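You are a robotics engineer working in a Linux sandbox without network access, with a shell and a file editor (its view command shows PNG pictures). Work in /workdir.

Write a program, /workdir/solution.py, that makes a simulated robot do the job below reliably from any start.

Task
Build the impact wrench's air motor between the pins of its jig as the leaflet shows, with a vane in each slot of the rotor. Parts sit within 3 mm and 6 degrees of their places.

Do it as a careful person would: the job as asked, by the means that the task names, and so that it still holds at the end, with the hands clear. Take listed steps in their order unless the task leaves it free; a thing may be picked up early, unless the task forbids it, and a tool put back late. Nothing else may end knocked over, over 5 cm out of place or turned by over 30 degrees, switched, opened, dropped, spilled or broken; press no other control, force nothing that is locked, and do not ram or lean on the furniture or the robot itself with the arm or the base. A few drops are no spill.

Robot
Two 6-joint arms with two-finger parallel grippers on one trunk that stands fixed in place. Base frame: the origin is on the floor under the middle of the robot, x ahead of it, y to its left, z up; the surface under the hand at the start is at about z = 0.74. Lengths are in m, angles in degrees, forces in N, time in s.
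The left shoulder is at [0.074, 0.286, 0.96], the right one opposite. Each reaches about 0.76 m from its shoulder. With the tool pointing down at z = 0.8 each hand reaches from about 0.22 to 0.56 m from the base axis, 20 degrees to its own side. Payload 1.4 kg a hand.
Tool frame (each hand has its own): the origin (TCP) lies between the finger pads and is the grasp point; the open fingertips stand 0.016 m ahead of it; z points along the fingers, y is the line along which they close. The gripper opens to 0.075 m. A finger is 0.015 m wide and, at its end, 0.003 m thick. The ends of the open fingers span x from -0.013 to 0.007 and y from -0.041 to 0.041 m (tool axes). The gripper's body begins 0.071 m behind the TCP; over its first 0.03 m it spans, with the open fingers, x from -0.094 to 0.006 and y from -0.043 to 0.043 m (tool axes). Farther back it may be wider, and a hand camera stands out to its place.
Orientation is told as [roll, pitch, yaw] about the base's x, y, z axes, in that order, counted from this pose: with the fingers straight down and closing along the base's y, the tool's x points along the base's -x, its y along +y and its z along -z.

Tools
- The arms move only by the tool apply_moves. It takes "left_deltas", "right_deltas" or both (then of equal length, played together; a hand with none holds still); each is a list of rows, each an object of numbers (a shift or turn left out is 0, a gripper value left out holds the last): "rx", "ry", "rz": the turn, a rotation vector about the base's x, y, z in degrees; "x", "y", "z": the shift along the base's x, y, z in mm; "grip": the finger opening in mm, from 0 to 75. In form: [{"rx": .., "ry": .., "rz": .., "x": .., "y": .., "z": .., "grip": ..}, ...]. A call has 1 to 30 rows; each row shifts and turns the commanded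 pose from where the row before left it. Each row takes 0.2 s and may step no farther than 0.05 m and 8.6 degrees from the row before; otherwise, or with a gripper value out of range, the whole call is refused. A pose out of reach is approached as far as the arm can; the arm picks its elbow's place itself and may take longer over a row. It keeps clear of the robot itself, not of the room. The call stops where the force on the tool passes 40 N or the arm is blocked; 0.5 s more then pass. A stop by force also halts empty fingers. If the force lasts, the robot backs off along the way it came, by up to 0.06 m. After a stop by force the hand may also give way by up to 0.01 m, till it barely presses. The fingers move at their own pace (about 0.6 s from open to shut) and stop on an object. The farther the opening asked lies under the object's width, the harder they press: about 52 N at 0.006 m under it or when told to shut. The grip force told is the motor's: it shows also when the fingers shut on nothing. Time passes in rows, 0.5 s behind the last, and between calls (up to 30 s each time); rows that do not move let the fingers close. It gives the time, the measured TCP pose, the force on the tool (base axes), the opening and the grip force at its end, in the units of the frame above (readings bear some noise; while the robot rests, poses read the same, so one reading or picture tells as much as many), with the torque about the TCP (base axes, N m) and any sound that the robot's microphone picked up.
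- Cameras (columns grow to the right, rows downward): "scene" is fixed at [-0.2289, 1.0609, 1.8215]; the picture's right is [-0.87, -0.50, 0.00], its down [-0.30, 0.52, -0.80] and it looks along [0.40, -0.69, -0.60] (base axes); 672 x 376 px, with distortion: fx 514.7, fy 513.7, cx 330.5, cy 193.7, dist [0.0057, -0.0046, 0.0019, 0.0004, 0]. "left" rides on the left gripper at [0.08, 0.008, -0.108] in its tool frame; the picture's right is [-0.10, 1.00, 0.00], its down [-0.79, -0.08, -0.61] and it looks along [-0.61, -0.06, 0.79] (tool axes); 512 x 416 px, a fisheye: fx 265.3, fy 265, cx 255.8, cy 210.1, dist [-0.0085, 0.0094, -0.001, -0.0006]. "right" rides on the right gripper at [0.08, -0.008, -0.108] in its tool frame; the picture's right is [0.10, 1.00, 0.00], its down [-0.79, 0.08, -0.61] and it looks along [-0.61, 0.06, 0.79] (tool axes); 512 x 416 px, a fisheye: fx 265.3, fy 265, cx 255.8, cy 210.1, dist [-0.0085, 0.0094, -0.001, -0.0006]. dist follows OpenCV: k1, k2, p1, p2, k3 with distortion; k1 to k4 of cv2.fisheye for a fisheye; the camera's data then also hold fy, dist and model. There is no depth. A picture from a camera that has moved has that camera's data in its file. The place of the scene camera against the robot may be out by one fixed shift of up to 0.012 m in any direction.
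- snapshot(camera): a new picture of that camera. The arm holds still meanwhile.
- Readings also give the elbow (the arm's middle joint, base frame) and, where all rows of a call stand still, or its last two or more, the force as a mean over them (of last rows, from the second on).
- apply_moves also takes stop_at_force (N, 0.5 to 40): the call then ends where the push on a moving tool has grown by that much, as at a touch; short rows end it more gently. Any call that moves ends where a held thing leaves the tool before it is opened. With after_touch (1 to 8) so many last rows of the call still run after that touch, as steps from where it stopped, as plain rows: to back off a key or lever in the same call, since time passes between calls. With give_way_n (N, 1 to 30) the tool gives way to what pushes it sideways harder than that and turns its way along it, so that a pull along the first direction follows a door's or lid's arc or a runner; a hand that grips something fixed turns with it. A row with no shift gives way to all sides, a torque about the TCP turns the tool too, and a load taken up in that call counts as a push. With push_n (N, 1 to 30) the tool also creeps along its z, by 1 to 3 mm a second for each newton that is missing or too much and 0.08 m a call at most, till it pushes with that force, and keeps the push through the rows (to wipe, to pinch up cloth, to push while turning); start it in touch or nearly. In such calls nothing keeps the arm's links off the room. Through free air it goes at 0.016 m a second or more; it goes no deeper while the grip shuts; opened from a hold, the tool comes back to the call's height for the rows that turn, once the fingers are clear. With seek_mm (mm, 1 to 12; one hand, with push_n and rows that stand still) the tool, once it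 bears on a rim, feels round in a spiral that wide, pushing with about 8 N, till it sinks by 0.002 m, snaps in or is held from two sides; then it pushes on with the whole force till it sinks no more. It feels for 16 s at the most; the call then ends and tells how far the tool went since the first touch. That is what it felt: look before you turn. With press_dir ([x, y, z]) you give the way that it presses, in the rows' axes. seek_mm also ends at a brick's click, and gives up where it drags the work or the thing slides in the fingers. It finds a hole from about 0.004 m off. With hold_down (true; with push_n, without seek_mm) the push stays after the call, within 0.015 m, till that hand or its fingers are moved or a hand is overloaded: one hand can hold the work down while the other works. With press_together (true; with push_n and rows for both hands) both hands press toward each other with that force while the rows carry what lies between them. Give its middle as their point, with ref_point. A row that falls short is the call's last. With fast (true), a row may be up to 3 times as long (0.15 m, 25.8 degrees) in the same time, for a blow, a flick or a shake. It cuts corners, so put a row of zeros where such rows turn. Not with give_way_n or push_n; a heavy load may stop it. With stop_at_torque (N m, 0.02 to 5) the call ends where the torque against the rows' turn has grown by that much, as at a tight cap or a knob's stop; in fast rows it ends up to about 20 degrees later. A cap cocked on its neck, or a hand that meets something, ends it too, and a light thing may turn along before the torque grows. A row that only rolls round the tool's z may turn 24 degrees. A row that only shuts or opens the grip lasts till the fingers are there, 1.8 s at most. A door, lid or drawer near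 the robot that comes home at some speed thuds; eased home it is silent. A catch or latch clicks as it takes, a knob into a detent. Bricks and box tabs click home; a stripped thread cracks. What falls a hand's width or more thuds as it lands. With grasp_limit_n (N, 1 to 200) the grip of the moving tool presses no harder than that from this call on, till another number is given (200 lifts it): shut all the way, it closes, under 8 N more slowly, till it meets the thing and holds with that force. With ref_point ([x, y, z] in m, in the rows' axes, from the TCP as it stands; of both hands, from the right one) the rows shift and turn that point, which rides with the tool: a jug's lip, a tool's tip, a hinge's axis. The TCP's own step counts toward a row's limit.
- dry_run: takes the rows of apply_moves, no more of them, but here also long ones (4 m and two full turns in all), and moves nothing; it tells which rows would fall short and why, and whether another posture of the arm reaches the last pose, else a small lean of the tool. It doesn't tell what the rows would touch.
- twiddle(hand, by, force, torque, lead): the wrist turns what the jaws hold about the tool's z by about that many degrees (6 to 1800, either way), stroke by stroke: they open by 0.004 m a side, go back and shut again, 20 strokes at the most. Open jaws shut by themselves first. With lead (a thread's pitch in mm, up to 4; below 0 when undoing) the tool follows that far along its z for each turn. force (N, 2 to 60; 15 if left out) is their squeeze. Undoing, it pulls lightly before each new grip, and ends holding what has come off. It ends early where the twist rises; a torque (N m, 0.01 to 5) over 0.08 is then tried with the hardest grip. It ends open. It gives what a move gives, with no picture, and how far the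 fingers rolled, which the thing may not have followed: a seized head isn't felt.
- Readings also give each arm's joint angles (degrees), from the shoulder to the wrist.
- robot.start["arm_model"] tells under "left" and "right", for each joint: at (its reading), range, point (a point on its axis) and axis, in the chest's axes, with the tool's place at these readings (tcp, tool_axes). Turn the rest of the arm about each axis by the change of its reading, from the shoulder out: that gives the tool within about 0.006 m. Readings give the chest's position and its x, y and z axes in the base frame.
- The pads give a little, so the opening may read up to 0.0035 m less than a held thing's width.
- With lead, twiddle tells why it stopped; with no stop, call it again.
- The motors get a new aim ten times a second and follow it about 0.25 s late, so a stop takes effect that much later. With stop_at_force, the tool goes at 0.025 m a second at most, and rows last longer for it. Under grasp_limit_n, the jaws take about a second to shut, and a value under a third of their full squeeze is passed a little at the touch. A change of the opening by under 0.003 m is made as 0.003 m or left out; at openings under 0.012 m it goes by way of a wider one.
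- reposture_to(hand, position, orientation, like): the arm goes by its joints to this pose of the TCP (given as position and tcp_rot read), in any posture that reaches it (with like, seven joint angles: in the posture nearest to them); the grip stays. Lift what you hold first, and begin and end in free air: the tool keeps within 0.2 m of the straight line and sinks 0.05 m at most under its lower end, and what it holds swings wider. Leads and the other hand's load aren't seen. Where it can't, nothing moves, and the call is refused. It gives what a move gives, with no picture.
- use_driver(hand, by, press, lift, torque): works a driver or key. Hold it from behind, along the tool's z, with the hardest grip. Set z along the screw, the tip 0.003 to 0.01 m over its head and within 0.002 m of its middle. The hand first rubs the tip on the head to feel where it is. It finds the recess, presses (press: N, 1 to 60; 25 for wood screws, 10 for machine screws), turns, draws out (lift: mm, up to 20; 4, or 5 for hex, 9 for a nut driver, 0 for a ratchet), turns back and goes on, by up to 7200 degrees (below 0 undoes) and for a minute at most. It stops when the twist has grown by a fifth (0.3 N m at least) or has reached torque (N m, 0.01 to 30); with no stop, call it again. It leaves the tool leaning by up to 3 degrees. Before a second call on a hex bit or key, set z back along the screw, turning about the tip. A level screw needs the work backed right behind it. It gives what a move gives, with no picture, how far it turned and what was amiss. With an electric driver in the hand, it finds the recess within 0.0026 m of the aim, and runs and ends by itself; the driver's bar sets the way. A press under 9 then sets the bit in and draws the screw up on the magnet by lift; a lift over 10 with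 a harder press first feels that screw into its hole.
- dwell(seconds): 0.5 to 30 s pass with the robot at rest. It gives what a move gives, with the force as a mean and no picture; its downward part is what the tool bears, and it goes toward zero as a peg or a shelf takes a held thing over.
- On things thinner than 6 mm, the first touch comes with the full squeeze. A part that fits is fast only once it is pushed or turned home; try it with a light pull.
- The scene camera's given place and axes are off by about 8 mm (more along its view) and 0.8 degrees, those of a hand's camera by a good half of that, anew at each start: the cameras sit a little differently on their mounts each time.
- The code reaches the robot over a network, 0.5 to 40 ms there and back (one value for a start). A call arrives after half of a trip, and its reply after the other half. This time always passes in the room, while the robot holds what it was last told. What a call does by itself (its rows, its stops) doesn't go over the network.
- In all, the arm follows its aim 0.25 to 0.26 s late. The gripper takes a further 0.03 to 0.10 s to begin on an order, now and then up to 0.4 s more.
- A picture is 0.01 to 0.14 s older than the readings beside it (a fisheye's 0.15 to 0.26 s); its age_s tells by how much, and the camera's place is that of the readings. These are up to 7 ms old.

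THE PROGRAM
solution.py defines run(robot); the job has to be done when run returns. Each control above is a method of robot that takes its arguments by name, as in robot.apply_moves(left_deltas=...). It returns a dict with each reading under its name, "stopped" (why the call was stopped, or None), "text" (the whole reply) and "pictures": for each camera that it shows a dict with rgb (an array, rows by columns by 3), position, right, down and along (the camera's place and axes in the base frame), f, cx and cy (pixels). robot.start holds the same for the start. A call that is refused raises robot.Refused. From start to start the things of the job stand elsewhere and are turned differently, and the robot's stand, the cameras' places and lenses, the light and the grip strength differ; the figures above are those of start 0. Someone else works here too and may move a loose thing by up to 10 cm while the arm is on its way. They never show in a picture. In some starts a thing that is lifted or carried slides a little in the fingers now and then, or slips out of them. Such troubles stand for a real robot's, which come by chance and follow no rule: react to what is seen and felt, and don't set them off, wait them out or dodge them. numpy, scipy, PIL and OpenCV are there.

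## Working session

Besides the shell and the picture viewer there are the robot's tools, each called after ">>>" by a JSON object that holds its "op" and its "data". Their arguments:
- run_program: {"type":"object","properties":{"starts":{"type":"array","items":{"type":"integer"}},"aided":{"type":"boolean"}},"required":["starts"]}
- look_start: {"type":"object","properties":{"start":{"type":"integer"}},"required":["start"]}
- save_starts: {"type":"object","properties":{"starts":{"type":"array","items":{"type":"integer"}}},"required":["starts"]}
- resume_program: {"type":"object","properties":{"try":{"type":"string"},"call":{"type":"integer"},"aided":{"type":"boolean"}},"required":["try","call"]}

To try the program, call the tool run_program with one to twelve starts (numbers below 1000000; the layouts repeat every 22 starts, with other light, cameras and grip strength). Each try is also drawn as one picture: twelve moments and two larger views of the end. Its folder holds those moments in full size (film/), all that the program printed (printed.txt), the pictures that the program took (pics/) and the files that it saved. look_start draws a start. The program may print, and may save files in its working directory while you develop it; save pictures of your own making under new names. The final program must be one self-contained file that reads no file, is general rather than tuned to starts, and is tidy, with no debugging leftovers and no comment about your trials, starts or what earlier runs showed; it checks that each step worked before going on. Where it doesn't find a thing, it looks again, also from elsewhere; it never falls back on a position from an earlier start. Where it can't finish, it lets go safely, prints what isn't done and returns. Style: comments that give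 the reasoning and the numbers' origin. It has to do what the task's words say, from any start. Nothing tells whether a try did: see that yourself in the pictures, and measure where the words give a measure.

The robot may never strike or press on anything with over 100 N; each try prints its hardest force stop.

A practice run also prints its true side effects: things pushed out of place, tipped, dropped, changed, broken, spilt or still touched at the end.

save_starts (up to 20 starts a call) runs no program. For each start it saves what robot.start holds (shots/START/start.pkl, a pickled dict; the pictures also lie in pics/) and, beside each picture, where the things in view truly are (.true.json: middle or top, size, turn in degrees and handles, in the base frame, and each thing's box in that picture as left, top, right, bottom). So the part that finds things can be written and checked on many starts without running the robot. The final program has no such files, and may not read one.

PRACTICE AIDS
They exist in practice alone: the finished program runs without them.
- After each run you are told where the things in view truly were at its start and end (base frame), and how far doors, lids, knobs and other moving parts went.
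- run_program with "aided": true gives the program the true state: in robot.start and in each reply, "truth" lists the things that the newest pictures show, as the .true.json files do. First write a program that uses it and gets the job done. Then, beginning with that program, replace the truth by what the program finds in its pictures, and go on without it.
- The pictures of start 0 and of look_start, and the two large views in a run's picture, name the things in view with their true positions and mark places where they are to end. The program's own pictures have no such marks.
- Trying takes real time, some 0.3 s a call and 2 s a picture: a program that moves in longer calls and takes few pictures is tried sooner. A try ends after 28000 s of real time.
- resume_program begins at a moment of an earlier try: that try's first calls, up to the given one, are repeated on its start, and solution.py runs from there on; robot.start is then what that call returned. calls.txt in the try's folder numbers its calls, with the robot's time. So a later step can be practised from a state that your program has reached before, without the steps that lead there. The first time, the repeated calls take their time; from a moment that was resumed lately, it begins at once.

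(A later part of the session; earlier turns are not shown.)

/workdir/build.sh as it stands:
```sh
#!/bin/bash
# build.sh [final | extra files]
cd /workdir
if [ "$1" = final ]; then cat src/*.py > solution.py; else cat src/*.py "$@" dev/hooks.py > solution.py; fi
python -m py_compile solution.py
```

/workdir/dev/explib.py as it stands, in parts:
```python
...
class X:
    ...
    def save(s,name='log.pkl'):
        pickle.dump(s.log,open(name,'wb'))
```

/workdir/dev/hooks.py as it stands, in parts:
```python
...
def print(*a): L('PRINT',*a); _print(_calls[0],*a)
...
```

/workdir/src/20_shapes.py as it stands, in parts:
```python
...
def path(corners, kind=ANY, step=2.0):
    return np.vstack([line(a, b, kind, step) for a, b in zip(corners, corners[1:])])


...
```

>>> {"op": "run_program", "data": {"starts": [600,601,602,603,604,605,606,607,608,609,610]}}

```text
start 600: the program ran to its end; ended at 1602 s after 930 calls; force stops 0; side effects: none; picture: runs/064_start600/film.png
truly, at the start (base frame, m): black end plate middle [0.419, 0.079, 0.746], turned 63.0 degrees; motor cylinder middle [0.593, 0.223, 0.76], turned 70.0 degrees; slotted rotor middle [0.546, -0.083, 0.783], turned -87.0 degrees; bronze end plate middle [0.497, 0.2, 0.746], turned 15.0 degrees; fibre vane middle [0.433, -0.054, 0.764], turned -87.0 degrees; fibre vane middle [0.478, -0.051, 0.764], turned -87.0 degrees; fibre vane middle [0.435, -0.089, 0.764], turned -87.0 degrees; fibre vane middle [0.48, -0.086, 0.764], turned -87.0 degrees; fibre vane middle [0.437, -0.124, 0.764], turned -87.0 degrees; fibre vane middle [0.482, -0.121, 0.764], turned -87.0 degrees; chisel grease pot middle [0.396, -0.287, 0.76], turned -90.0 degrees; care kit tray middle [0.231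, -0.382, 0.752], turned -90.0 degrees; vane rack middle [0.498, -0.085, 0.749], turned -87.0 degrees; red pot lid middle [0.398, -0.377, 0.745], turned 90.0 degrees; spare motor brush middle [0.471, -0.327, 0.754], turned -90.0 degrees; spare motor brush middle [0.471, -0.387, 0.754], turned -90.0 degrees
truly, at the end (base frame, m): black end plate middle [0.551, 0.055, 0.762], turned 90.0 degrees; motor cylinder middle [0.551, 0.055, 0.788], turned -90.0 degrees; slotted rotor middle [0.551, 0.055, 0.793], turned -150.0 degrees; bronze end plate middle [0.551, 0.055, 0.814], turned -90.0 degrees; care kit tray middle [0.231, -0.382, 0.752], turned -90.0 degrees; small oil bottle middle [0.396, -0.457, 0.783], turned -90.0 degrees; red pot lid middle [0.398, -0.377, 0.745], turned 90.0 degrees; chisel grease pot middle [0.396, -0.287, 0.76], turned -90.0 degrees; spare motor brush middle [0.471, -0.387, 0.754], turned -90.0 degrees; spare motor brush middle [0.471, -0.327, 0.754], turned -90.0 degrees; shaft rack middle [0.596, 0.47, 0.753], turned -90.0 degrees
the cylinder has slipped from the fingers; looking again
the rotor has slipped from the fingers; looking again
the rotor has slipped from the fingers; looking again
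no hand can bring the rotor to its place; looking again
no hand can bring the rotor to its place; looking again
the hand doesn't get to the rotor; looking again
the rotor is not where it was; looking again
the rotor has slipped from the fingers; looking again
the air motor is built

start 601: the program ran to its end; ended at 768 s after 515 calls; force stops 0; side effects: none; picture: runs/064_start601/film.png
truly, at the start (base frame, m): black end plate middle [0.434, 0.062, 0.746], turned 62.0 degrees; motor cylinder middle [0.385, -0.106, 0.76], turned 159.0 degrees; slotted rotor middle [0.642, -0.142, 0.767], turned -37.0 degrees; bronze end plate middle [0.592, 0.179, 0.746], turned 27.0 degrees; fibre vane middle [0.453, -0.105, 0.764], turned -90.0 degrees; fibre vane middle [0.498, -0.105, 0.764], turned -90.0 degrees; fibre vane middle [0.453, -0.14, 0.764], turned -90.0 degrees; fibre vane middle [0.498, -0.14, 0.764], turned -90.0 degrees; fibre vane middle [0.453, -0.175, 0.764], turned -90.0 degrees; fibre vane middle [0.498, -0.175, 0.764], turned -90.0 degrees; chisel grease pot middle [0.396, -0.337, 0.76], turned -90.0 degrees; care kit tray middle [0.231, -0.432, 0.752], turned -90.0 degrees; spare motor brush middle [0.471, -0.377, 0.754], turned -90.0 degrees; vane rack middle [0.516, -0.14, 0.749], turned -90.0 degrees; red pot lid middle [0.398, -0.428, 0.745], turned 90.0 degrees; spare motor brush middle [0.471, -0.437, 0.754], turned -90.0 degrees
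truly, at the end (base frame, m): black end plate middle [0.551, 0.005, 0.762], turned 90.0 degrees; motor cylinder middle [0.551, 0.005, 0.788], turned -90.0 degrees; slotted rotor middle [0.551, 0.005, 0.793], turned -90.0 degrees; bronze end plate middle [0.551, 0.005, 0.814], turned -90.0 degrees; care kit tray middle [0.231, -0.432, 0.752], turned -90.0 degrees; chisel grease pot middle [0.396, -0.337, 0.76], turned -90.0 degrees; small oil bottle middle [0.396, -0.507, 0.783], turned -90.0 degrees; red pot lid middle [0.398, -0.428, 0.745], turned 90.0 degrees; spare motor brush middle [0.471, -0.377, 0.754], turned -90.0 degrees; motor pinion middle [0.596, 0.348, 0.772], turned -90.0 degrees; shaft rack middle [0.596, 0.42, 0.753], turned -90.0 degrees; vane rack middle [0.516, -0.14, 0.749], turned -90.0 degrees
the air motor is built

start 602: the program ran to its end; ended at 602 s after 442 calls; force stops 0; side effects: none; picture: runs/064_start602/film.png
truly, at the start (base frame, m): black end plate middle [0.489, 0.314, 0.746], turned 33.0 degrees; motor cylinder middle [0.365, 0.066, 0.76], turned 154.0 degrees; slotted rotor middle [0.457, -0.091, 0.783], turned -90.0 degrees; bronze end plate middle [0.485, 0.202, 0.746], turned -103.0 degrees; fibre vane middle [0.345, -0.057, 0.764], turned -90.0 degrees; fibre vane middle [0.39, -0.056, 0.764], turned -90.0 degrees; fibre vane middle [0.346, -0.092, 0.764], turned -90.0 degrees; fibre vane middle [0.391, -0.091, 0.764], turned -90.0 degrees; fibre vane middle [0.346, -0.127, 0.764], turned -90.0 degrees; fibre vane middle [0.391, -0.126, 0.764], turned -90.0 degrees; vane rack middle [0.409, -0.091, 0.749], turned -90.0 degrees; chisel grease pot middle [0.346, -0.287, 0.76],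 turned -90.0 degrees; spare motor brush middle [0.421, -0.327, 0.754], turned -90.0 degrees; care kit tray middle [0.181, -0.382, 0.752], turned -90.0 degrees; red pot lid middle [0.348, -0.378, 0.745], turned 90.0 degrees; steel planet gear middle [0.366, 0.404, 0.746], turned -90.0 degrees
truly, at the end (base frame, m): black end plate middle [0.501, 0.055, 0.762], turned -90.0 degrees; motor cylinder middle [0.501, 0.055, 0.788], turned -90.0 degrees; slotted rotor middle [0.501, 0.055, 0.793], turned -30.0 degrees; bronze end plate middle [0.501, 0.055, 0.814], turned 89.0 degrees; small oil bottle middle [0.346, -0.457, 0.783], turned -90.0 degrees; red pot lid middle [0.348, -0.378, 0.745], turned 90.0 degrees; care kit tray middle [0.181, -0.382, 0.752], turned -90.0 degrees; steel planet gear middle [0.366, 0.404, 0.746], turned -90.0 degrees; chisel grease pot middle [0.346, -0.287, 0.76], turned -90.0 degrees; steel planet gear middle [0.366, 0.456, 0.746], turned -90.0 degrees; spare motor brush middle [0.421, -0.387, 0.754], turned -90.0 degrees; steel planet gear middle [0.366, 0.508, 0.746], turned -90.0 degrees; spare motor brush middle [0.421, -0.327, 0.754], turned -90.0 degrees; small ball bearing middle [0.421, 0.455, 0.744], turned -90.0 degrees; steel planet gear middle [0.366, 0.56, 0.746], turned -90.0 degrees; bronze planet gear middle [0.421, 0.503, 0.745], turned -90.0 degrees
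the air motor is built

start 603: the program ran to its end; ended at 726 s after 496 calls; force stops 1, the hardest at 40 N; side effects: none; picture: runs/064_start603/film.png
truly, at the start (base frame, m): black end plate middle [0.387, 0.239, 0.746], turned -80.0 degrees; motor cylinder middle [0.516, 0.159, 0.76], turned 85.0 degrees; slotted rotor middle [0.565, -0.124, 0.776], turned 24.0 degrees; bronze end plate middle [0.35, -0.019, 0.746], turned -115.0 degrees; fibre vane middle [0.363, -0.13, 0.764], turned -92.0 degrees; fibre vane middle [0.408, -0.131, 0.764], turned -92.0 degrees; fibre vane middle [0.362, -0.165, 0.764], turned -92.0 degrees; fibre vane middle [0.407, -0.166, 0.764], turned -92.0 degrees; fibre vane middle [0.361, -0.2, 0.764], turned -92.0 degrees; fibre vane middle [0.406, -0.201, 0.764], turned -92.0 degrees; chisel grease pot middle [0.346, -0.337, 0.76], turned -90.0 degrees; vane rack middle [0.425, -0.167, 0.749], turned -92.0 degrees; spare motor brush middle [0.421, -0.377, 0.754], turned -90.0 degrees; red pot lid middle [0.348, -0.428, 0.745], turned 90.0 degrees; care kit tray middle [0.181, -0.432, 0.752], turned -90.0 degrees; spare motor brush middle [0.421, -0.437, 0.754], turned -90.0 degrees
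truly, at the end (base frame, m): black end plate middle [0.501, 0.005, 0.762], turned -90.0 degrees; motor cylinder middle [0.501, 0.005, 0.788], turned -90.0 degrees; slotted rotor middle [0.501, 0.005, 0.793], turned 30.0 degrees; bronze end plate middle [0.501, 0.005, 0.814], turned -90.0 degrees; fibre vane middle [0.501, 0.018, 0.788], turned -89.0 degrees; fibre vane middle [0.512, 0.011, 0.788], turned -149.0 degrees; fibre vane middle [0.49, -0.002, 0.788], turned 31.0 degrees; fibre vane middle [0.49, 0.011, 0.788], turned 152.0 degrees; care kit tray middle [0.181, -0.432, 0.752], turned -90.0 degrees; chisel grease pot middle [0.346, -0.337, 0.76], turned -90.0 degrees; small oil bottle middle [0.346, -0.507, 0.783], turned -90.0 degrees; red pot lid middle [0.348, -0.428, 0.745], turned 90.0 degrees; spare motor brush middle [0.421, -0.377, 0.754], turned -90.0 degrees; spare motor brush middle [0.421, -0.437, 0.754], turned -90.0 degrees; black planet carrier middle [0.546, 0.412, 0.773], turned -90.0 degrees; motor pinion middle [0.546, 0.348, 0.772], turned -90.0 degrees
the right arm was stopped (stopped in row 1 (right hand): the force on the tool passed its limit at 40 N (the readings are from after the stop); the commanded pose is now the measured one); looking again
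the air motor is built

start 604: the program ran to its end; ended at 670 s after 468 calls; force stops 0; side effects: none; picture: runs/064_start604/film.png
truly, at the start (base frame, m): black end plate middle [0.452, 0.106, 0.746], turned -25.0 degrees; motor cylinder middle [0.428, 0.211, 0.76], turned 117.0 degrees; slotted rotor middle [0.524, -0.21, 0.783], turned -100.0 degrees; bronze end plate middle [0.542, 0.159, 0.746], turned -121.0 degrees; fibre vane middle [0.42, -0.157, 0.764], turned -100.0 degrees; fibre vane middle [0.465, -0.164, 0.764], turned -100.0 degrees; fibre vane middle [0.414, -0.191, 0.764], turned -100.0 degrees; fibre vane middle [0.459, -0.199, 0.764], turned -100.0 degrees; fibre vane middle [0.409, -0.226, 0.764], turned -100.0 degrees; fibre vane middle [0.453, -0.233, 0.764], turned -100.0 degrees; chisel grease pot middle [0.346, -0.387, 0.76], turned -90.0 degrees; spare motor brush middle [0.421, -0.427, 0.754], turned -90.0 degrees; vane rack middle [0.477, -0.202, 0.749], turned -100.0 degrees; red pot lid middle [0.348, -0.478, 0.745], turned 90.0 degrees; spare motor brush middle [0.421, -0.487, 0.754], turned -90.0 degrees; care kit tray middle [0.181, -0.482, 0.752], turned -90.0 degrees
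truly, at the end (base frame, m): black end plate middle [0.501, -0.045, 0.762], turned -90.0 degrees; motor cylinder middle [0.501, -0.045, 0.788], turned -90.0 degrees; slotted rotor middle [0.501, -0.044, 0.793], turned -91.0 degrees; bronze end plate middle [0.501, -0.045, 0.814], turned -91.0 degrees; chisel grease pot middle [0.346, -0.387, 0.76], turned -90.0 degrees; care kit tray middle [0.181, -0.482, 0.752], turned -90.0 degrees; steel planet gear middle [0.366, 0.408, 0.746], turned -90.0 degrees; steel planet gear middle [0.366, 0.356, 0.746], turned -90.0 degrees; red pot lid middle [0.348, -0.478, 0.745], turned 90.0 degrees; steel planet gear middle [0.366, 0.304, 0.746], turned -90.0 degrees; small oil bottle middle [0.346, -0.557, 0.783], turned -90.0 degrees; spare motor brush middle [0.421, -0.427, 0.754], turned -90.0 degrees; bronze planet gear middle [0.421, 0.403, 0.745], turned -90.0 degrees; small ball bearing middle [0.421, 0.355, 0.744], turned -90.0 degrees; bronze planet gear middle [0.421, 0.455, 0.745], turned -90.0 degrees; spare motor brush middle [0.421, -0.487, 0.754], turned -90.0 degrees
the air motor is built

start 605: the program ran to its end; ended at 658 s after 455 calls; force stops 0; side effects: none; picture: runs/064_start605/film.png
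truly, at the start (base frame, m): black end plate middle [0.454, 0.152, 0.746], turned 142.0 degrees; motor cylinder middle [0.369, 0.045, 0.76], turned -17.0 degrees; slotted rotor middle [0.519, -0.123, 0.783], turned -90.0 degrees; bronze end plate middle [0.54, 0.167, 0.746], turned -84.0 degrees; fibre vane middle [0.408, -0.089, 0.764], turned -90.0 degrees; fibre vane middle [0.453, -0.089, 0.764], turned -90.0 degrees; fibre vane middle [0.408, -0.124, 0.764], turned -90.0 degrees; fibre vane middle [0.453, -0.124, 0.764], turned -90.0 degrees; fibre vane middle [0.408, -0.159, 0.764], turned -90.0 degrees; fibre vane middle [0.453, -0.159, 0.764], turned -90.0 degrees; chisel grease pot middle [0.346, -0.337, 0.76], turned -90.0 degrees; vane rack middle [0.471, -0.123, 0.749], turned -90.0 degrees; spare motor brush middle [0.421, -0.377, 0.754], turned -90.0 degrees; care kit tray middle [0.181, -0.432, 0.752], turned -90.0 degrees; red pot lid middle [0.348, -0.428, 0.745], turned 90.0 degrees; spare motor brush middle [0.421, -0.437, 0.754], turned -90.0 degrees
truly, at the end (base frame, m): black end plate middle [0.501, 0.005, 0.762], turned 90.0 degrees; motor cylinder middle [0.501, 0.005, 0.788], turned -90.0 degrees; slotted rotor middle [0.501, 0.005, 0.793], turned -89.0 degrees; bronze end plate middle [0.501, 0.005, 0.814], turned -91.0 degrees; care kit tray middle [0.181, -0.432, 0.752], turned -90.0 degrees; chisel grease pot middle [0.346, -0.337, 0.76], turned -90.0 degrees; small oil bottle middle [0.346, -0.507, 0.783], turned -90.0 degrees; red pot lid middle [0.348, -0.428, 0.745], turned 90.0 degrees; spare motor brush middle [0.421, -0.377, 0.754], turned -90.0 degrees; spare motor brush middle [0.421, -0.437, 0.754], turned -90.0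 degrees; motor pinion middle [0.546, 0.348, 0.772], turned -90.0 degrees; shaft rack middle [0.546, 0.42, 0.753], turned -90.0 degrees; vane rack middle [0.47, -0.124, 0.749], turned -90.0 degrees
the air motor is built

start 606: the program ran to its end; ended at 837 s after 560 calls; force stops 0; side effects: none; picture: runs/064_start606/film.png
truly, at the start (base frame, m): black end plate middle [0.405, 0.151, 0.746], turned 41.0 degrees; motor cylinder middle [0.412, 0.292, 0.76], turned -39.0 degrees; slotted rotor middle [0.475, -0.12, 0.783], turned -95.0 degrees; bronze end plate middle [0.518, 0.222, 0.746], turned -81.0 degrees; fibre vane middle [0.368, -0.075, 0.764], turned -95.0 degrees; fibre vane middle [0.412, -0.079, 0.764], turned -95.0 degrees; fibre vane middle [0.364, -0.11, 0.764], turned -95.0 degrees; fibre vane middle [0.409, -0.114, 0.764], turned -95.0 degrees; fibre vane middle [0.361, -0.145, 0.764], turned -95.0 degrees; fibre vane middle [0.406, -0.149, 0.764], turned -95.0 degrees; vane rack middle [0.427, -0.116, 0.749], turned -95.0 degrees; chisel grease pot middle [0.346, -0.337, 0.76], turned -90.0 degrees; steel planet gear middle [0.366, 0.354, 0.746], turned -90.0 degrees; spare motor brush middle [0.421, -0.377, 0.754], turned -90.0 degrees; care kit tray middle [0.181, -0.432, 0.752], turned -90.0 degrees; red pot lid middle [0.348, -0.427, 0.745], turned 90.0 degrees
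truly, at the end (base frame, m): black end plate middle [0.501, 0.005, 0.762], turned 90.0 degrees; motor cylinder middle [0.501, 0.005, 0.788], turned -90.0 degrees; slotted rotor middle [0.501, 0.005, 0.793], turned 30.0 degrees; bronze end plate middle [0.501, 0.005, 0.814], turned -90.0 degrees; chisel grease pot middle [0.346, -0.337, 0.76], turned -90.0 degrees; care kit tray middle [0.181, -0.432, 0.752], turned -90.0 degrees; red pot lid middle [0.348, -0.427, 0.745], turned 90.0 degrees; small oil bottle middle [0.346, -0.507, 0.783], turned -90.0 degrees; steel planet gear middle [0.366, 0.406, 0.746], turned -90.0 degrees; steel planet gear middle [0.366, 0.354, 0.746], turned -90.0 degrees; steel planet gear middle [0.366, 0.458, 0.746], turned -90.0 degrees; spare motor brush middle [0.421, -0.377, 0.754], turned -90.0 degrees; spare motor brush middle [0.421, -0.437, 0.754], turned -90.0 degrees; steel planet gear middle [0.366, 0.51, 0.746], turned -90.0 degrees; small ball bearing middle [0.421, 0.405, 0.744], turned -90.0 degrees; bronze planet gear middle [0.421, 0.453, 0.745], turned -90.0 degrees
the bronze end plate is not where it was; looking again
the air motor is built

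start 607: the program ran to its end; ended at 777 s after 562 calls; force stops 0; side effects: none; picture: runs/064_start607/film.png
truly, at the start (base frame, m): black end plate middle [0.51, 0.163, 0.746], turned 101.0 degrees; motor cylinder middle [0.52, 0.072, 0.76], turned -102.0 degrees; slotted rotor middle [0.62, -0.204, 0.783], turned -83.0 degrees; bronze end plate middle [0.651, 0.165, 0.746], turned -69.0 degrees; fibre vane middle [0.506, -0.182, 0.764], turned -83.0 degrees; fibre vane middle [0.551, -0.176, 0.764], turned -83.0 degrees; fibre vane middle [0.51, -0.216, 0.764], turned -83.0 degrees; fibre vane middle [0.555, -0.211, 0.764], turned -83.0 degrees; fibre vane middle [0.514, -0.251, 0.764], turned -83.0 degrees; fibre vane middle [0.559, -0.246, 0.764], turned -83.0 degrees; care kit tray middle [0.281, -0.482, 0.752], turned -90.0 degrees; small oil bottle middle [0.446, -0.557, 0.783], turned -90.0 degrees; red pot lid middle [0.448, -0.478, 0.745], turned 90.0 degrees; chisel grease pot middle [0.446, -0.387, 0.76], turned -90.0 degrees; spare motor brush middle [0.521, -0.487, 0.754], turned -90.0 degrees; steel planet gear middle [0.466, 0.304, 0.746], turned -90.0 degrees
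truly, at the end (base frame, m): black end plate middle [0.601, -0.045, 0.762], turned 90.0 degrees; motor cylinder middle [0.601, -0.045, 0.788], turned -90.0 degrees; slotted rotor middle [0.601, -0.045, 0.793], turned -149.0 degrees; bronze end plate middle [0.601, -0.045, 0.814], turned -90.0 degrees; care kit tray middle [0.281, -0.482, 0.752], turned -90.0 degrees; chisel grease pot middle [0.446, -0.387, 0.76], turned -90.0 degrees; red pot lid middle [0.448, -0.478, 0.745], turned 90.0 degrees; steel planet gear middle [0.466, 0.408, 0.746], turned -90.0 degrees; steel planet gear middle [0.466, 0.356, 0.746], turned -90.0 degrees; steel planet gear middle [0.466, 0.46, 0.746], turned -90.0 degrees; small oil bottle middle [0.446, -0.557, 0.783], turned -90.0 degrees; steel planet gear middle [0.466, 0.304, 0.746], turned -90.0 degrees; spare motor brush middle [0.521, -0.427, 0.754], turned -90.0 degrees; bronze planet gear middle [0.521, 0.403, 0.745], turned -90.0 degrees; small ball bearing middle [0.521, 0.355, 0.744], turned -90.0 degrees; spare motor brush middle [0.521, -0.487, 0.754], turned -90.0 degrees
the air motor is built

start 608: the program ran to its end; ended at 847 s after 560 calls; force stops 0; side effects: none; picture: runs/064_start608/film.png
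truly, at the start (base frame, m): black end plate middle [0.432, 0.063, 0.746], turned -136.0 degrees; motor cylinder middle [0.44, 0.189, 0.76], turned 153.0 degrees; slotted rotor middle [0.622, -0.148, 0.758], turned 87.0 degrees; bronze end plate middle [0.595, 0.113, 0.746], turned -62.0 degrees; fibre vane middle [0.418, -0.088, 0.764], turned -92.0 degrees; fibre vane middle [0.463, -0.09, 0.764], turned -92.0 degrees; fibre vane middle [0.417, -0.123, 0.764], turned -92.0 degrees; fibre vane middle [0.462, -0.125, 0.764], turned -92.0 degrees; fibre vane middle [0.415, -0.158, 0.764], turned -92.0 degrees; fibre vane middle [0.46, -0.16, 0.764], turned -92.0 degrees; vane rack middle [0.48, -0.125, 0.749], turned -92.0 degrees; chisel grease pot middle [0.396, -0.337, 0.76], turned -90.0 degrees; care kit tray middle [0.231, -0.432, 0.752], turned -90.0 degrees; spare motor brush middle [0.471, -0.377, 0.754], turned -90.0 degrees; red pot lid middle [0.398, -0.427, 0.745], turned 90.0 degrees; spare motor brush middle [0.471, -0.437, 0.754], turned -90.0 degrees
truly, at the end (base frame, m): black end plate middle [0.551, 0.005, 0.762], turned -90.0 degrees; motor cylinder middle [0.551, 0.005, 0.788], turned -90.0 degrees; slotted rotor middle [0.551, 0.005, 0.793], turned -31.0 degrees; bronze end plate middle [0.551, 0.005, 0.814], turned -90.0 degrees; care kit tray middle [0.231, -0.432, 0.752], turned -90.0 degrees; chisel grease pot middle [0.396, -0.337, 0.76], turned -90.0 degrees; small oil bottle middle [0.396, -0.507, 0.783], turned -90.0 degrees; red pot lid middle [0.398, -0.427, 0.745], turned 90.0 degrees; spare motor brush middle [0.471, -0.377, 0.754], turned -90.0 degrees; spare motor brush middle [0.471, -0.437, 0.754], turned -90.0 degrees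; shaft rack middle [0.596, 0.42, 0.753], turned -90.0 degrees; vane rack middle [0.48, -0.125, 0.749], turned -92.0 degrees
the air motor is built

start 609: the program ran to its end; ended at 665 s after 469 calls; force stops 0; side effects: none; picture: runs/064_start609/film.png
truly, at the start (base frame, m): black end plate middle [0.414, 0.136, 0.746], turned -109.0 degrees; motor cylinder middle [0.537, 0.15, 0.76], turned 120.0 degrees; slotted rotor middle [0.508, -0.125, 0.783], turned -79.0 degrees; bronze end plate middle [0.401, 0.016, 0.746], turned 14.0 degrees; fibre vane middle [0.392, -0.112, 0.764], turned -79.0 degrees; fibre vane middle [0.436, -0.103, 0.764], turned -79.0 degrees; fibre vane middle [0.399, -0.146, 0.764], turned -79.0 degrees; fibre vane middle [0.443, -0.138, 0.764], turned -79.0 degrees; fibre vane middle [0.406, -0.181, 0.764], turned -79.0 degrees; fibre vane middle [0.45, -0.172, 0.764], turned -79.0 degrees; steel planet gear middle [0.366, 0.406, 0.746], turned -90.0 degrees; chisel grease pot middle [0.346, -0.337, 0.76], turned -90.0 degrees; steel planet gear middle [0.366, 0.458, 0.746], turned -90.0 degrees; steel planet gear middle [0.366, 0.354, 0.746], turned -90.0 degrees; steel planet gear middle [0.366, 0.51, 0.746], turned -90.0 degrees; vane rack middle [0.461, -0.134, 0.749], turned -79.0 degrees
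truly, at the end (base frame, m): black end plate middle [0.501, 0.005, 0.762], turned -90.0 degrees; motor cylinder middle [0.501, 0.005, 0.788], turned -90.0 degrees; slotted rotor middle [0.501, 0.005, 0.793], turned -90.0 degrees; bronze end plate middle [0.501, 0.005, 0.814], turned -90.0 degrees; chisel grease pot middle [0.346, -0.337, 0.76], turned -90.0 degrees; care kit tray middle [0.181, -0.432, 0.752], turned -90.0 degrees; small oil bottle middle [0.346, -0.507, 0.783], turned -90.0 degrees; red pot lid middle [0.348, -0.428, 0.745], turned 90.0 degrees; steel planet gear middle [0.366, 0.406, 0.746], turned -90.0 degrees; steel planet gear middle [0.366, 0.354, 0.746], turned -90.0 degrees; steel planet gear middle [0.366, 0.458, 0.746], turned -90.0 degrees; spare motor brush middle [0.421, -0.377, 0.754], turned -90.0 degrees; spare motor brush middle [0.421, -0.437, 0.754], turned -90.0 degrees; steel planet gear middle [0.366, 0.51, 0.746], turned -90.0 degrees; small ball bearing middle [0.421, 0.405, 0.744], turned -90.0 degrees; bronze planet gear middle [0.421, 0.453, 0.745], turned -90.0 degrees
the air motor is built

start 610: the program ran to its end; ended at 630 s after 456 calls; force stops 0; side effects: none; picture: runs/064_start610/film.png
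truly, at the start (base frame, m): black end plate middle [0.372, 0.136, 0.746], turned 120.0 degrees; motor cylinder middle [0.47, 0.339, 0.76], turned 137.0 degrees; slotted rotor middle [0.46, -0.115, 0.783], turned -95.0 degrees; bronze end plate middle [0.47, 0.222, 0.746], turned -31.0 degrees; fibre vane middle [0.353, -0.071, 0.764], turned -95.0 degrees; fibre vane middle [0.397, -0.075, 0.764], turned -95.0 degrees; fibre vane middle [0.35, -0.106, 0.764], turned -95.0 degrees; fibre vane middle [0.395, -0.11, 0.764], turned -95.0 degrees; fibre vane middle [0.347, -0.141, 0.764], turned -95.0 degrees; fibre vane middle [0.392, -0.144, 0.764], turned -95.0 degrees; chisel grease pot middle [0.346, -0.287, 0.76], turned -90.0 degrees; vane rack middle [0.413, -0.111, 0.749], turned -95.0 degrees; spare motor brush middle [0.421, -0.327, 0.754], turned -90.0 degrees; care kit tray middle [0.181, -0.382, 0.752], turned -90.0 degrees; red pot lid middle [0.348, -0.377, 0.745], turned 90.0 degrees; spare motor brush middle [0.421, -0.387, 0.754], turned -90.0 degrees
truly, at the end (base frame, m): black end plate middle [0.501, 0.055, 0.762], turned 91.0 degrees; motor cylinder middle [0.501, 0.055, 0.788], turned -90.0 degrees; slotted rotor middle [0.501, 0.055, 0.793], turned -149.0 degrees; bronze end plate middle [0.501, 0.055, 0.814], turned -90.0 degrees; small oil bottle middle [0.346, -0.457, 0.783], turned -90.0 degrees; red pot lid middle [0.348, -0.377, 0.745], turned 90.0 degrees; care kit tray middle [0.181, -0.382, 0.752], turned -90.0 degrees; steel planet gear middle [0.366, 0.404, 0.746], turned -90.0 degrees; chisel grease pot middle [0.346, -0.287, 0.76], turned -90.0 degrees; spare motor brush middle [0.421, -0.387, 0.754], turned -90.0 degrees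; spare motor brush middle [0.421, -0.327, 0.754], turned -90.0 degrees; motor pinion middle [0.546, 0.398, 0.772], turned -90.0 degrees; black planet carrier middle [0.546, 0.462, 0.773], turned -90.0 degrees; shaft rack middle [0.546, 0.47, 0.753], turned -90.0 degrees; output carrier middle [0.546, 0.538, 0.774], turned -90.0 degrees; vane rack middle [0.413, -0.11, 0.749], turned -94.0 degrees
the air motor is built
```

```bash
cd /workdir; cp solution.py tmp/solution_final_064.py; cat runs/064_start603/printed.txt; grep -n -i "stop" runs/064_start603/calls.txt | head; head -5 runs/064_start603/calls.txt; ls runs/064_start603/pics | tr '\n' ' ' | cut -c1-3000; echo; ls runs/064_start600/film runs/064_start603/film
```

```text
the right arm was stopped (stopped in row 1 (right hand): the force on the tool passed its limit at 40 N (the readings are from after the stop); the commanded pose is now the measured one); looking again
the air motor is built
1 2.9 s apply_moves
2 6.3 s apply_moves
3 7.3 s dwell
4 7.3 s snapshot
5 9.9 s apply_moves
000_left.json 000_left.png 000_right.json 000_right.png 000_scene.json 000_scene.png 005_left.json 005_left.png 008_left.json 008_left.png 012_left.json 012_left.png 015_left.json 015_left.png 020_right.json 020_right.png 024_right.json 024_right.png 027_right.json 027_right.png 031_right.json 031_right.png 038_left.json 038_left.png 041_left.json 041_left.png 045_left.json 045_left.png 048_left.json 048_left.png 055_left.json 055_left.png 058_left.json 058_left.png 062_left.json 062_left.png 066_left.json 066_left.png 070_left.json 070_left.png 075_left.json 075_left.png 078_left.json 078_left.png 082_left.json 082_left.png 085_left.json 085_left.png 093_left.json 093_left.png 097_left.json 097_left.png 100_left.json 100_left.png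 104_left.json 104_left.png 108_left.json 108_left.png 114_right.json 114_right.png 118_right.json 118_right.png 121_right.json 121_right.png 124_right.json 124_right.png 130_right.json 130_right.png 134_right.json 134_right.png 137_right.json 137_right.png 140_right.json 140_right.png 143_right.json 143_right.png 147_right.json 147_right.png 150_right.json 150_right.png 153_right.json 153_right.png 156_right.json 156_right.png 161_right.json 161_right.png 166_right.json 166_right.png 169_right.json 169_right.png 172_right.json 172_right.png 175_right.json 175_right.png 179_right.json 179_right.png 185_left.json 185_left.png 188_left.json 188_left.png 193_left.json 193_left.png 196_left.json 196_left.png 199_left.json 199_left.png 202_left.json 202_left.png 208_right.json 208_right.png 211_right.json 211_right.png 214_right.json 214_right.png 218_right.json 218_right.png 223_right.json 223_right.png 226_right.json 226_right.png 229_right.json 229_right.png 236_right.json 236_right.png 239_right.json 239_right.png 242_right.json 242_right.png 245_right.json 245_right.png 248_right.json 248_right.png 252_right.json 252_right.png 256_right.json 256_right.png 260_right.json 260_right.png 264_right.json 264_right.png 267_right.json 267_right.png 270_right.json 270_right.png 275_right.json 275_right.png 279_right.json 279_right.png 282_right.json 282_right.png 285_right.json 285_right.png 288_right.json 288_right.png 291_right.json 291_right.png 294_right.json 294_right.png 298_right.json 298_right.png 301_right.json 301_right.png 305_right.json 305_right.png 309_left.json 309_left.png 314_left.json 314_left.png 317_left.json 317_left.png 320_left.json 320_left.png 323_left.json 323_left.png 328_left.json 328_left.png 332_left.json 332_left.png 335_left.json 335_left.png 338_left.json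 338_left.png 341_left.json 341_left.png 344_left.json 344_left.png 348_left.json 348_left.png 353_right.json 353_right.png 357_left.json 357_left.png 361_left.json 361_left.png 365_left.json 365_left.png 368_left.json 368_left.png 371_left.json 371_left.png 376_left.json 376_left.png 379_left.json 379_left.png 382_left.json 382_left.png 385_left.json 385_left.png 389_left.json 389_left.png 392_left.json 392_left.png 395_left.json 395_left.png 399

runs/064_start600/film:
00_0s.png
01_56s.png
02_93s.png
03_142s.png
04_210s.png
05_293s.png
06_512s.png
07_736s.png
08_985s.png
09_1184s.png
10_1382s.png
11_1602s.png

runs/064_start603/film:
00_0s.png
01_29s.png
02_68s.png
03_108s.png
04_138s.png
05_176s.png
06_220s.png
07_280s.png
08_349s.png
09_490s.png
10_610s.png
11_726s.png
```

View /workdir/runs/064_start600/film.png

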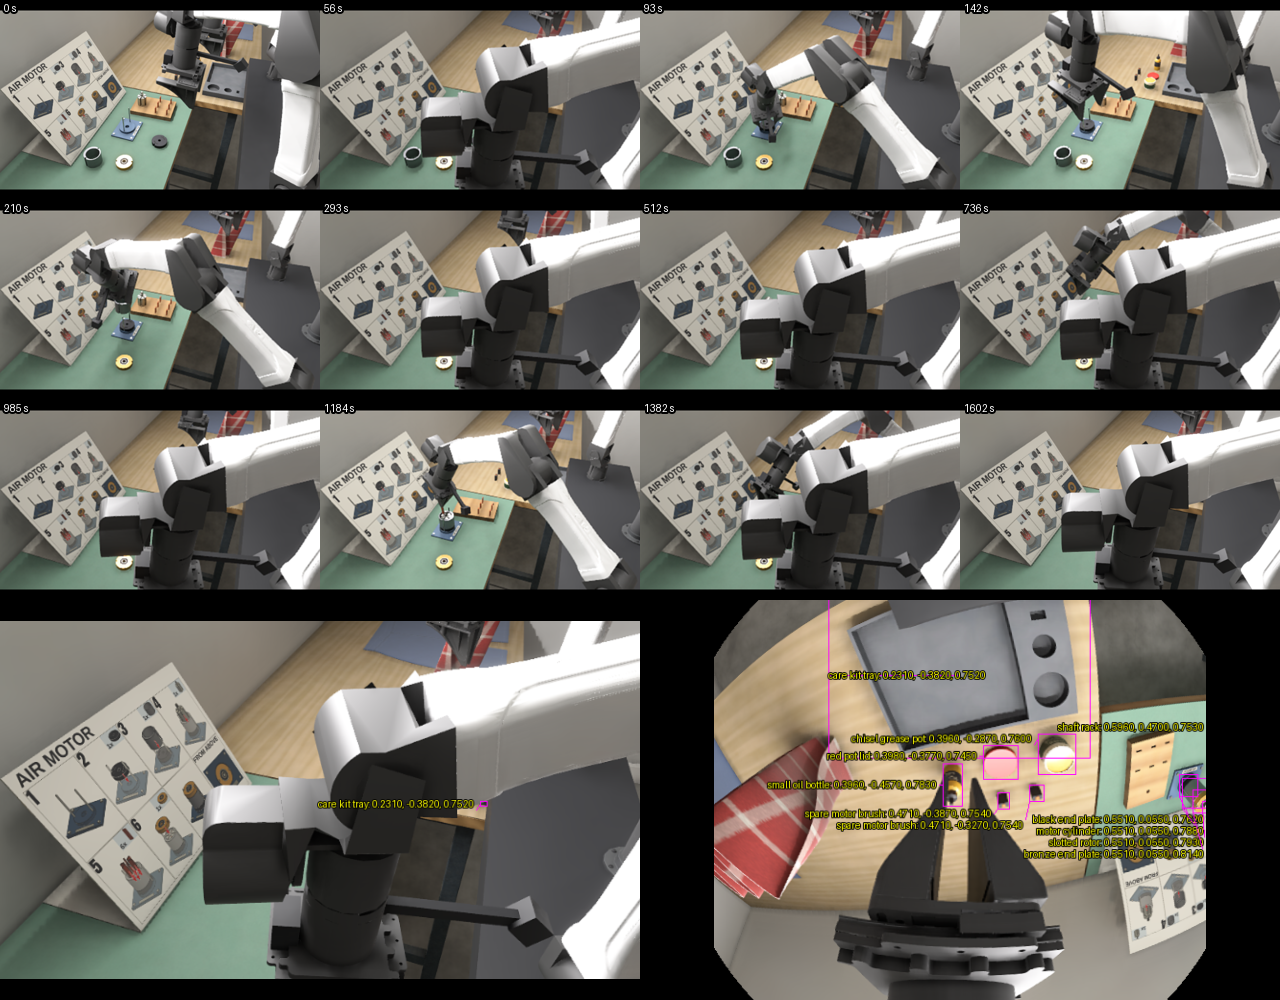

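```bash
cd /workdir && ./build.sh && cat runs/064_start603/calls.txt | awk 'NR>1{d=$2-p; if (d>12) print prev, "->", $0} {p=$2; prev=$0}' | head -20; ls runs/064_start603/pics/*.png | sed 's/.*\///' | tr '\n' ' ' | cut -c1400-
```

```text
26 37.5 s snapshot -> 27 57.0 s apply_moves
188 280.6 s snapshot -> 189 296.1 s apply_moves
ft.png 389_left.png 392_left.png 395_left.png 399_left.png 402_left.png 408_right.png 411_right.png 414_right.png 419_right.png 422_right.png 425_right.png 428_right.png 431_right.png 435_right.png 438_right.png 442_right.png 446_left.png 451_left.png 454_left.png 457_left.png 460_left.png 465_left.png 468_left.png 471_left.png 474_left.png 478_left.png 481_left.png 484_left.png 487_left.png 490_left.png 494_left.png 497_left.png 500_left.png 506_right.png 509_right.png 512_right.png 515_right.png 520_right.png 523_right.png 526_right.png 529_right.png 532_right.png 535_right.png 540_right.png 542_right.png 
```

>>> {"op": "run_program", "data": {"starts": [600,603], "aided": true}}

```text
start 600: the program ran to its end; ended at 860 s after 621 calls; force stops 0; side effects: none; picture: runs/065_start600/film.png
truly, at the start (base frame, m): black end plate middle [0.419, 0.079, 0.746], turned 63.0 degrees; motor cylinder middle [0.593, 0.223, 0.76], turned 70.0 degrees; slotted rotor middle [0.546, -0.083, 0.783], turned -87.0 degrees; bronze end plate middle [0.497, 0.2, 0.746], turned 15.0 degrees; fibre vane middle [0.433, -0.054, 0.764], turned -87.0 degrees; fibre vane middle [0.478, -0.051, 0.764], turned -87.0 degrees; fibre vane middle [0.435, -0.089, 0.764], turned -87.0 degrees; fibre vane middle [0.48, -0.086, 0.764], turned -87.0 degrees; fibre vane middle [0.437, -0.124, 0.764], turned -87.0 degrees; fibre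 vane middle [0.482, -0.121, 0.764], turned -87.0 degrees; chisel grease pot middle [0.396, -0.287, 0.76], turned -90.0 degrees; care kit tray middle [0.231, -0.382, 0.752], turned -90.0 degrees; vane rack middle [0.498, -0.085, 0.749], turned -87.0 degrees; red pot lid middle [0.398, -0.377, 0.745], turned 90.0 degrees; spare motor brush middle [0.471, -0.327, 0.754], turned -90.0 degrees; spare motor brush middle [0.471, -0.387, 0.754], turned -90.0 degrees
truly, at the end (base frame, m): black end plate middle [0.551, 0.055, 0.762], turned 90.0 degrees; motor cylinder middle [0.551, 0.055, 0.788], turned -91.0 degrees; slotted rotor middle [0.551, 0.055, 0.793], turned 150.0 degrees; bronze end plate middle [0.551, 0.055, 0.814], turned -90.0 degrees; care kit tray middle [0.231, -0.382, 0.752], turned -90.0 degrees; small oil bottle middle [0.396, -0.457, 0.783], turned -90.0 degrees; red pot lid middle [0.398, -0.377, 0.745], turned 90.0 degrees; chisel grease pot middle [0.396, -0.287, 0.76], turned -90.0 degrees; spare motor brush middle [0.471, -0.387, 0.754], turned -90.0 degrees; spare motor brush middle [0.471, -0.327, 0.754], turned -90.0 degrees; shaft rack middle [0.596, 0.47, 0.753], turned -90.0 degrees
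541 the bronze end plate has slipped from the fingers; looking again
621 the air motor is built

start 603: the program ran to its end; ended at 648 s after 453 calls; force stops 0; side effects: none; picture: runs/065_start603/film.png
truly, at the start (base frame, m): black end plate middle [0.387, 0.239, 0.746], turned -80.0 degrees; motor cylinder middle [0.516, 0.159, 0.76], turned 85.0 degrees; slotted rotor middle [0.565, -0.124, 0.776], turned 24.0 degrees; bronze end plate middle [0.35, -0.019, 0.746], turned -115.0 degrees; fibre vane middle [0.363, -0.13, 0.764], turned -92.0 degrees; fibre vane middle [0.408, -0.131, 0.764], turned -92.0 degrees; fibre vane middle [0.362, -0.165, 0.764], turned -92.0 degrees; fibre vane middle [0.407, -0.166, 0.764], turned -92.0 degrees; fibre vane middle [0.361, -0.2, 0.764], turned -92.0 degrees; fibre vane middle [0.406, -0.201, 0.764], turned -92.0 degrees; chisel grease pot middle [0.346, -0.337, 0.76], turned -90.0 degrees; vane rack middle [0.425, -0.167, 0.749], turned -92.0 degrees; spare motor brush middle [0.421, -0.377, 0.754], turned -90.0 degrees; red pot lid middle [0.348, -0.428, 0.745], turned 90.0 degrees; care kit tray middle [0.181, -0.432, 0.752], turned -90.0 degrees; spare motor brush middle [0.421, -0.437, 0.754], turned -90.0 degrees
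truly, at the end (base frame, m): black end plate middle [0.501, 0.005, 0.762], turned -90.0 degrees; motor cylinder middle [0.501, 0.005, 0.788], turned -90.0 degrees; slotted rotor middle [0.501, 0.005, 0.793], turned 29.0 degrees; bronze end plate middle [0.501, 0.005, 0.814], turned -91.0 degrees; care kit tray middle [0.181, -0.432, 0.752], turned -90.0 degrees; chisel grease pot middle [0.346, -0.337, 0.76], turned -90.0 degrees; small oil bottle middle [0.346, -0.507, 0.783], turned -90.0 degrees; red pot lid middle [0.348, -0.428, 0.745], turned 90.0 degrees; spare motor brush middle [0.421, -0.377, 0.754], turned -90.0 degrees; spare motor brush middle [0.421, -0.437, 0.754], turned -90.0 degrees; black planet carrier middle [0.546, 0.412, 0.773], turned -90.0 degrees; motor pinion middle [0.546, 0.348, 0.772], turned -90.0 degrees; shaft rack middle [0.546, 0.42, 0.753], turned -90.0 degrees; vane rack middle [0.426, -0.167, 0.749], turned -92.0 degrees
453 the air motor is built
```

```bash
cd /workdir && cat > tmp/sheet.py <<'E'
import sys,glob,os
from PIL import Image, ImageDraw
d,a,b,cols,w=sys.argv[1],int(sys.argv[2]),int(sys.argv[3]),int(sys.argv[4]),int(sys.argv[5])
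fs=[f for f in sorted(glob.glob(f'/workdir/runs/{d}/pics/*.png'),key=lambda f:int(os.path.basename(f).split('_')[0])) if a<=int(os.path.basename(f).split('_')[0])<=b]
h=w*416//512
S=Image.new('RGB',(cols*w,-(-len(fs)//cols)*h))
for i,f in enumerate(fs):
    im=Image.open(f).convert('RGB').resize((w,h),Image.LANCZOS); ImageDraw.Draw(im).text((4,4),os.path.basename(f),fill='yellow'); S.paste(im,(i%cols*w,i//cols*h))
S.save('/workdir/tmp/a.png'); print(len(fs))
E
python tmp/sheet.py 064_start603 147 188 4 440; sed -n 132,168p runs/064_start603/calls.txt | tr '\n' ';'
```

```text
12
132 196.1 s dwell;133 196.2 s snapshot;134 197.2 s apply_moves;135 198.8 s apply_moves;136 199.8 s dwell;137 199.8 s snapshot;138 208.8 s apply_moves;139 209.5 s apply_moves;140 210.5 s dwell;141 210.5 s snapshot;142 212.1 s apply_moves;143 213.1 s dwell;144 213.1 s snapshot;145 215.0 s apply_moves;146 216.0 s dwell;147 216.0 s snapshot;148 218.2 s apply_moves;149 219.2 s dwell;150 219.2 s snapshot;151 220.5 s apply_moves;152 221.5 s dwell;153 221.5 s snapshot;154 222.4 s apply_moves;155 231.0 s apply_moves;156 236.2 s apply_moves;157 237.2 s dwell;158 237.2 s snapshot;159 242.8 s apply_moves;160 243.8 s dwell;161 243.8 s snapshot;162 248.1 s apply_moves;163 249.0 s apply_moves;164 250.0 s dwell;165 250.0 s snapshot;166 252.5 s apply_moves;167 253.5 s dwell;168 253.5 s snapshot;
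```

View /workdir/tmp/a.png

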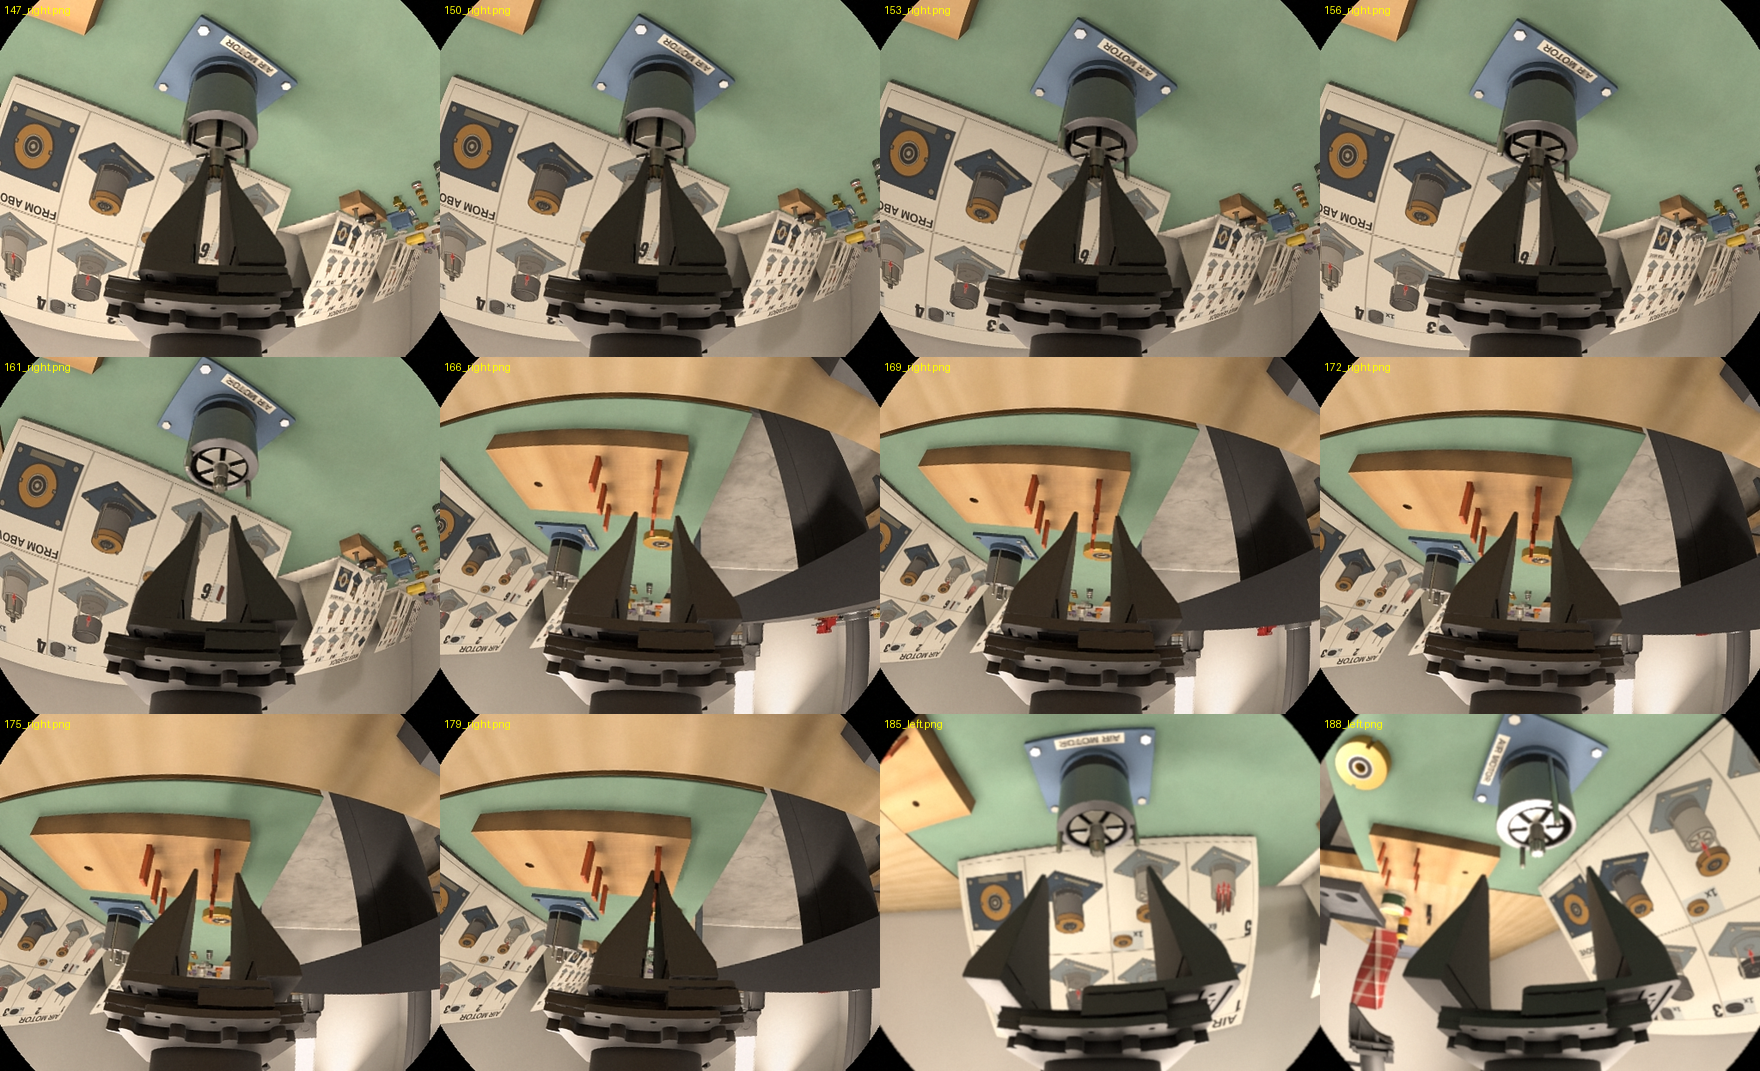

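```bash
cd /workdir && ls runs/064_start600/pics/*.png | sed 's/.*\///; s/.png//' | sort -n | tr '\n' ' ' | sed 's/_left/L/g; s/_right/R/g'; echo; awk 'NR>1{d=$2-p; if (d>15) printf "%s:%d ", $1, d} {p=$2}' runs/064_start600/calls.txt
```

```text
000L 000R 000_scene 005L 008L 012L 015L 020R 024R 027R 031R 038L 041L 045L 048L 055L 058L 062L 065L 069L 073L 078L 081L 085L 088L 093L 098L 102L 106L 110L 113L 117L 122R 125R 128R 132R 138L 141L 145L 148L 155L 158L 161L 165L 168L 171L 176L 180L 183L 187L 190L 194L 199L 202L 206L 210L 213L 216L 221R 224R 227R 230R 236L 239L 242L 246L 251L 255L 259L 263L 266L 269L 272L 277R 280R 283R 286R 290R 293R 297L 301L 304L 307L 310L 314R 317R 321R 324R 327R 330R 335L 339L 342L 345L 348L 352R 355R 358R 362R 366R 369R 374L 380R 383R 386R 389R 392R 394R 398L 402L 405L 408L 411L 414L 419R 422R 425R 428R 432R 435R 439L 445R 448R 451R 454R 460R 465R 472L 474L 477L 480L 484L 487L 490L 493L 498R 502R 505R 508R 512L 515L 518L 523L 526L 529L 534L 538L 541L 545L 548L 551L 554L 559R 562R 565R 568R 572L 575L 578L 583L 586L 589L 592L 595L 600L 605L 609L 612L 615L 618L 625L 628L 631L 634L 637L 640L 643L 646L 649L 653L 658L 661L 664L 667L 672L 676L 679L 682L 685L 688L 692L 697R 701L 706R 709R 713R 716R 722R 728L 731L 734L 737L 742L 745L 748L 751L 754L 757L 760L 765L 768L 772L 775L 778L 783L 786L 789L 792L 795L 798L 801L 805L 810R 814R 817R 823R 827R 830R 833R 838R 841R 844R 847R 850R 853R 856R 859R 863R 867L 872L 875L 878L 881L 886L 889L 892L 895L 898L 902L 905L 909L 912L 915L 918L 923L 926L 929L 932L 935L 939L 943L 946L 949L 953L 956L 959L 965L 968L 971L 974L 977L 980L 984L 986L 
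27:18 253:15 263:32 298:34 334:27 396:22 472:28 520:15 530:33 
```

```bash
cd /workdir && python tmp/sheet.py 064_start600 221 394 8 250
```

```text
50
```

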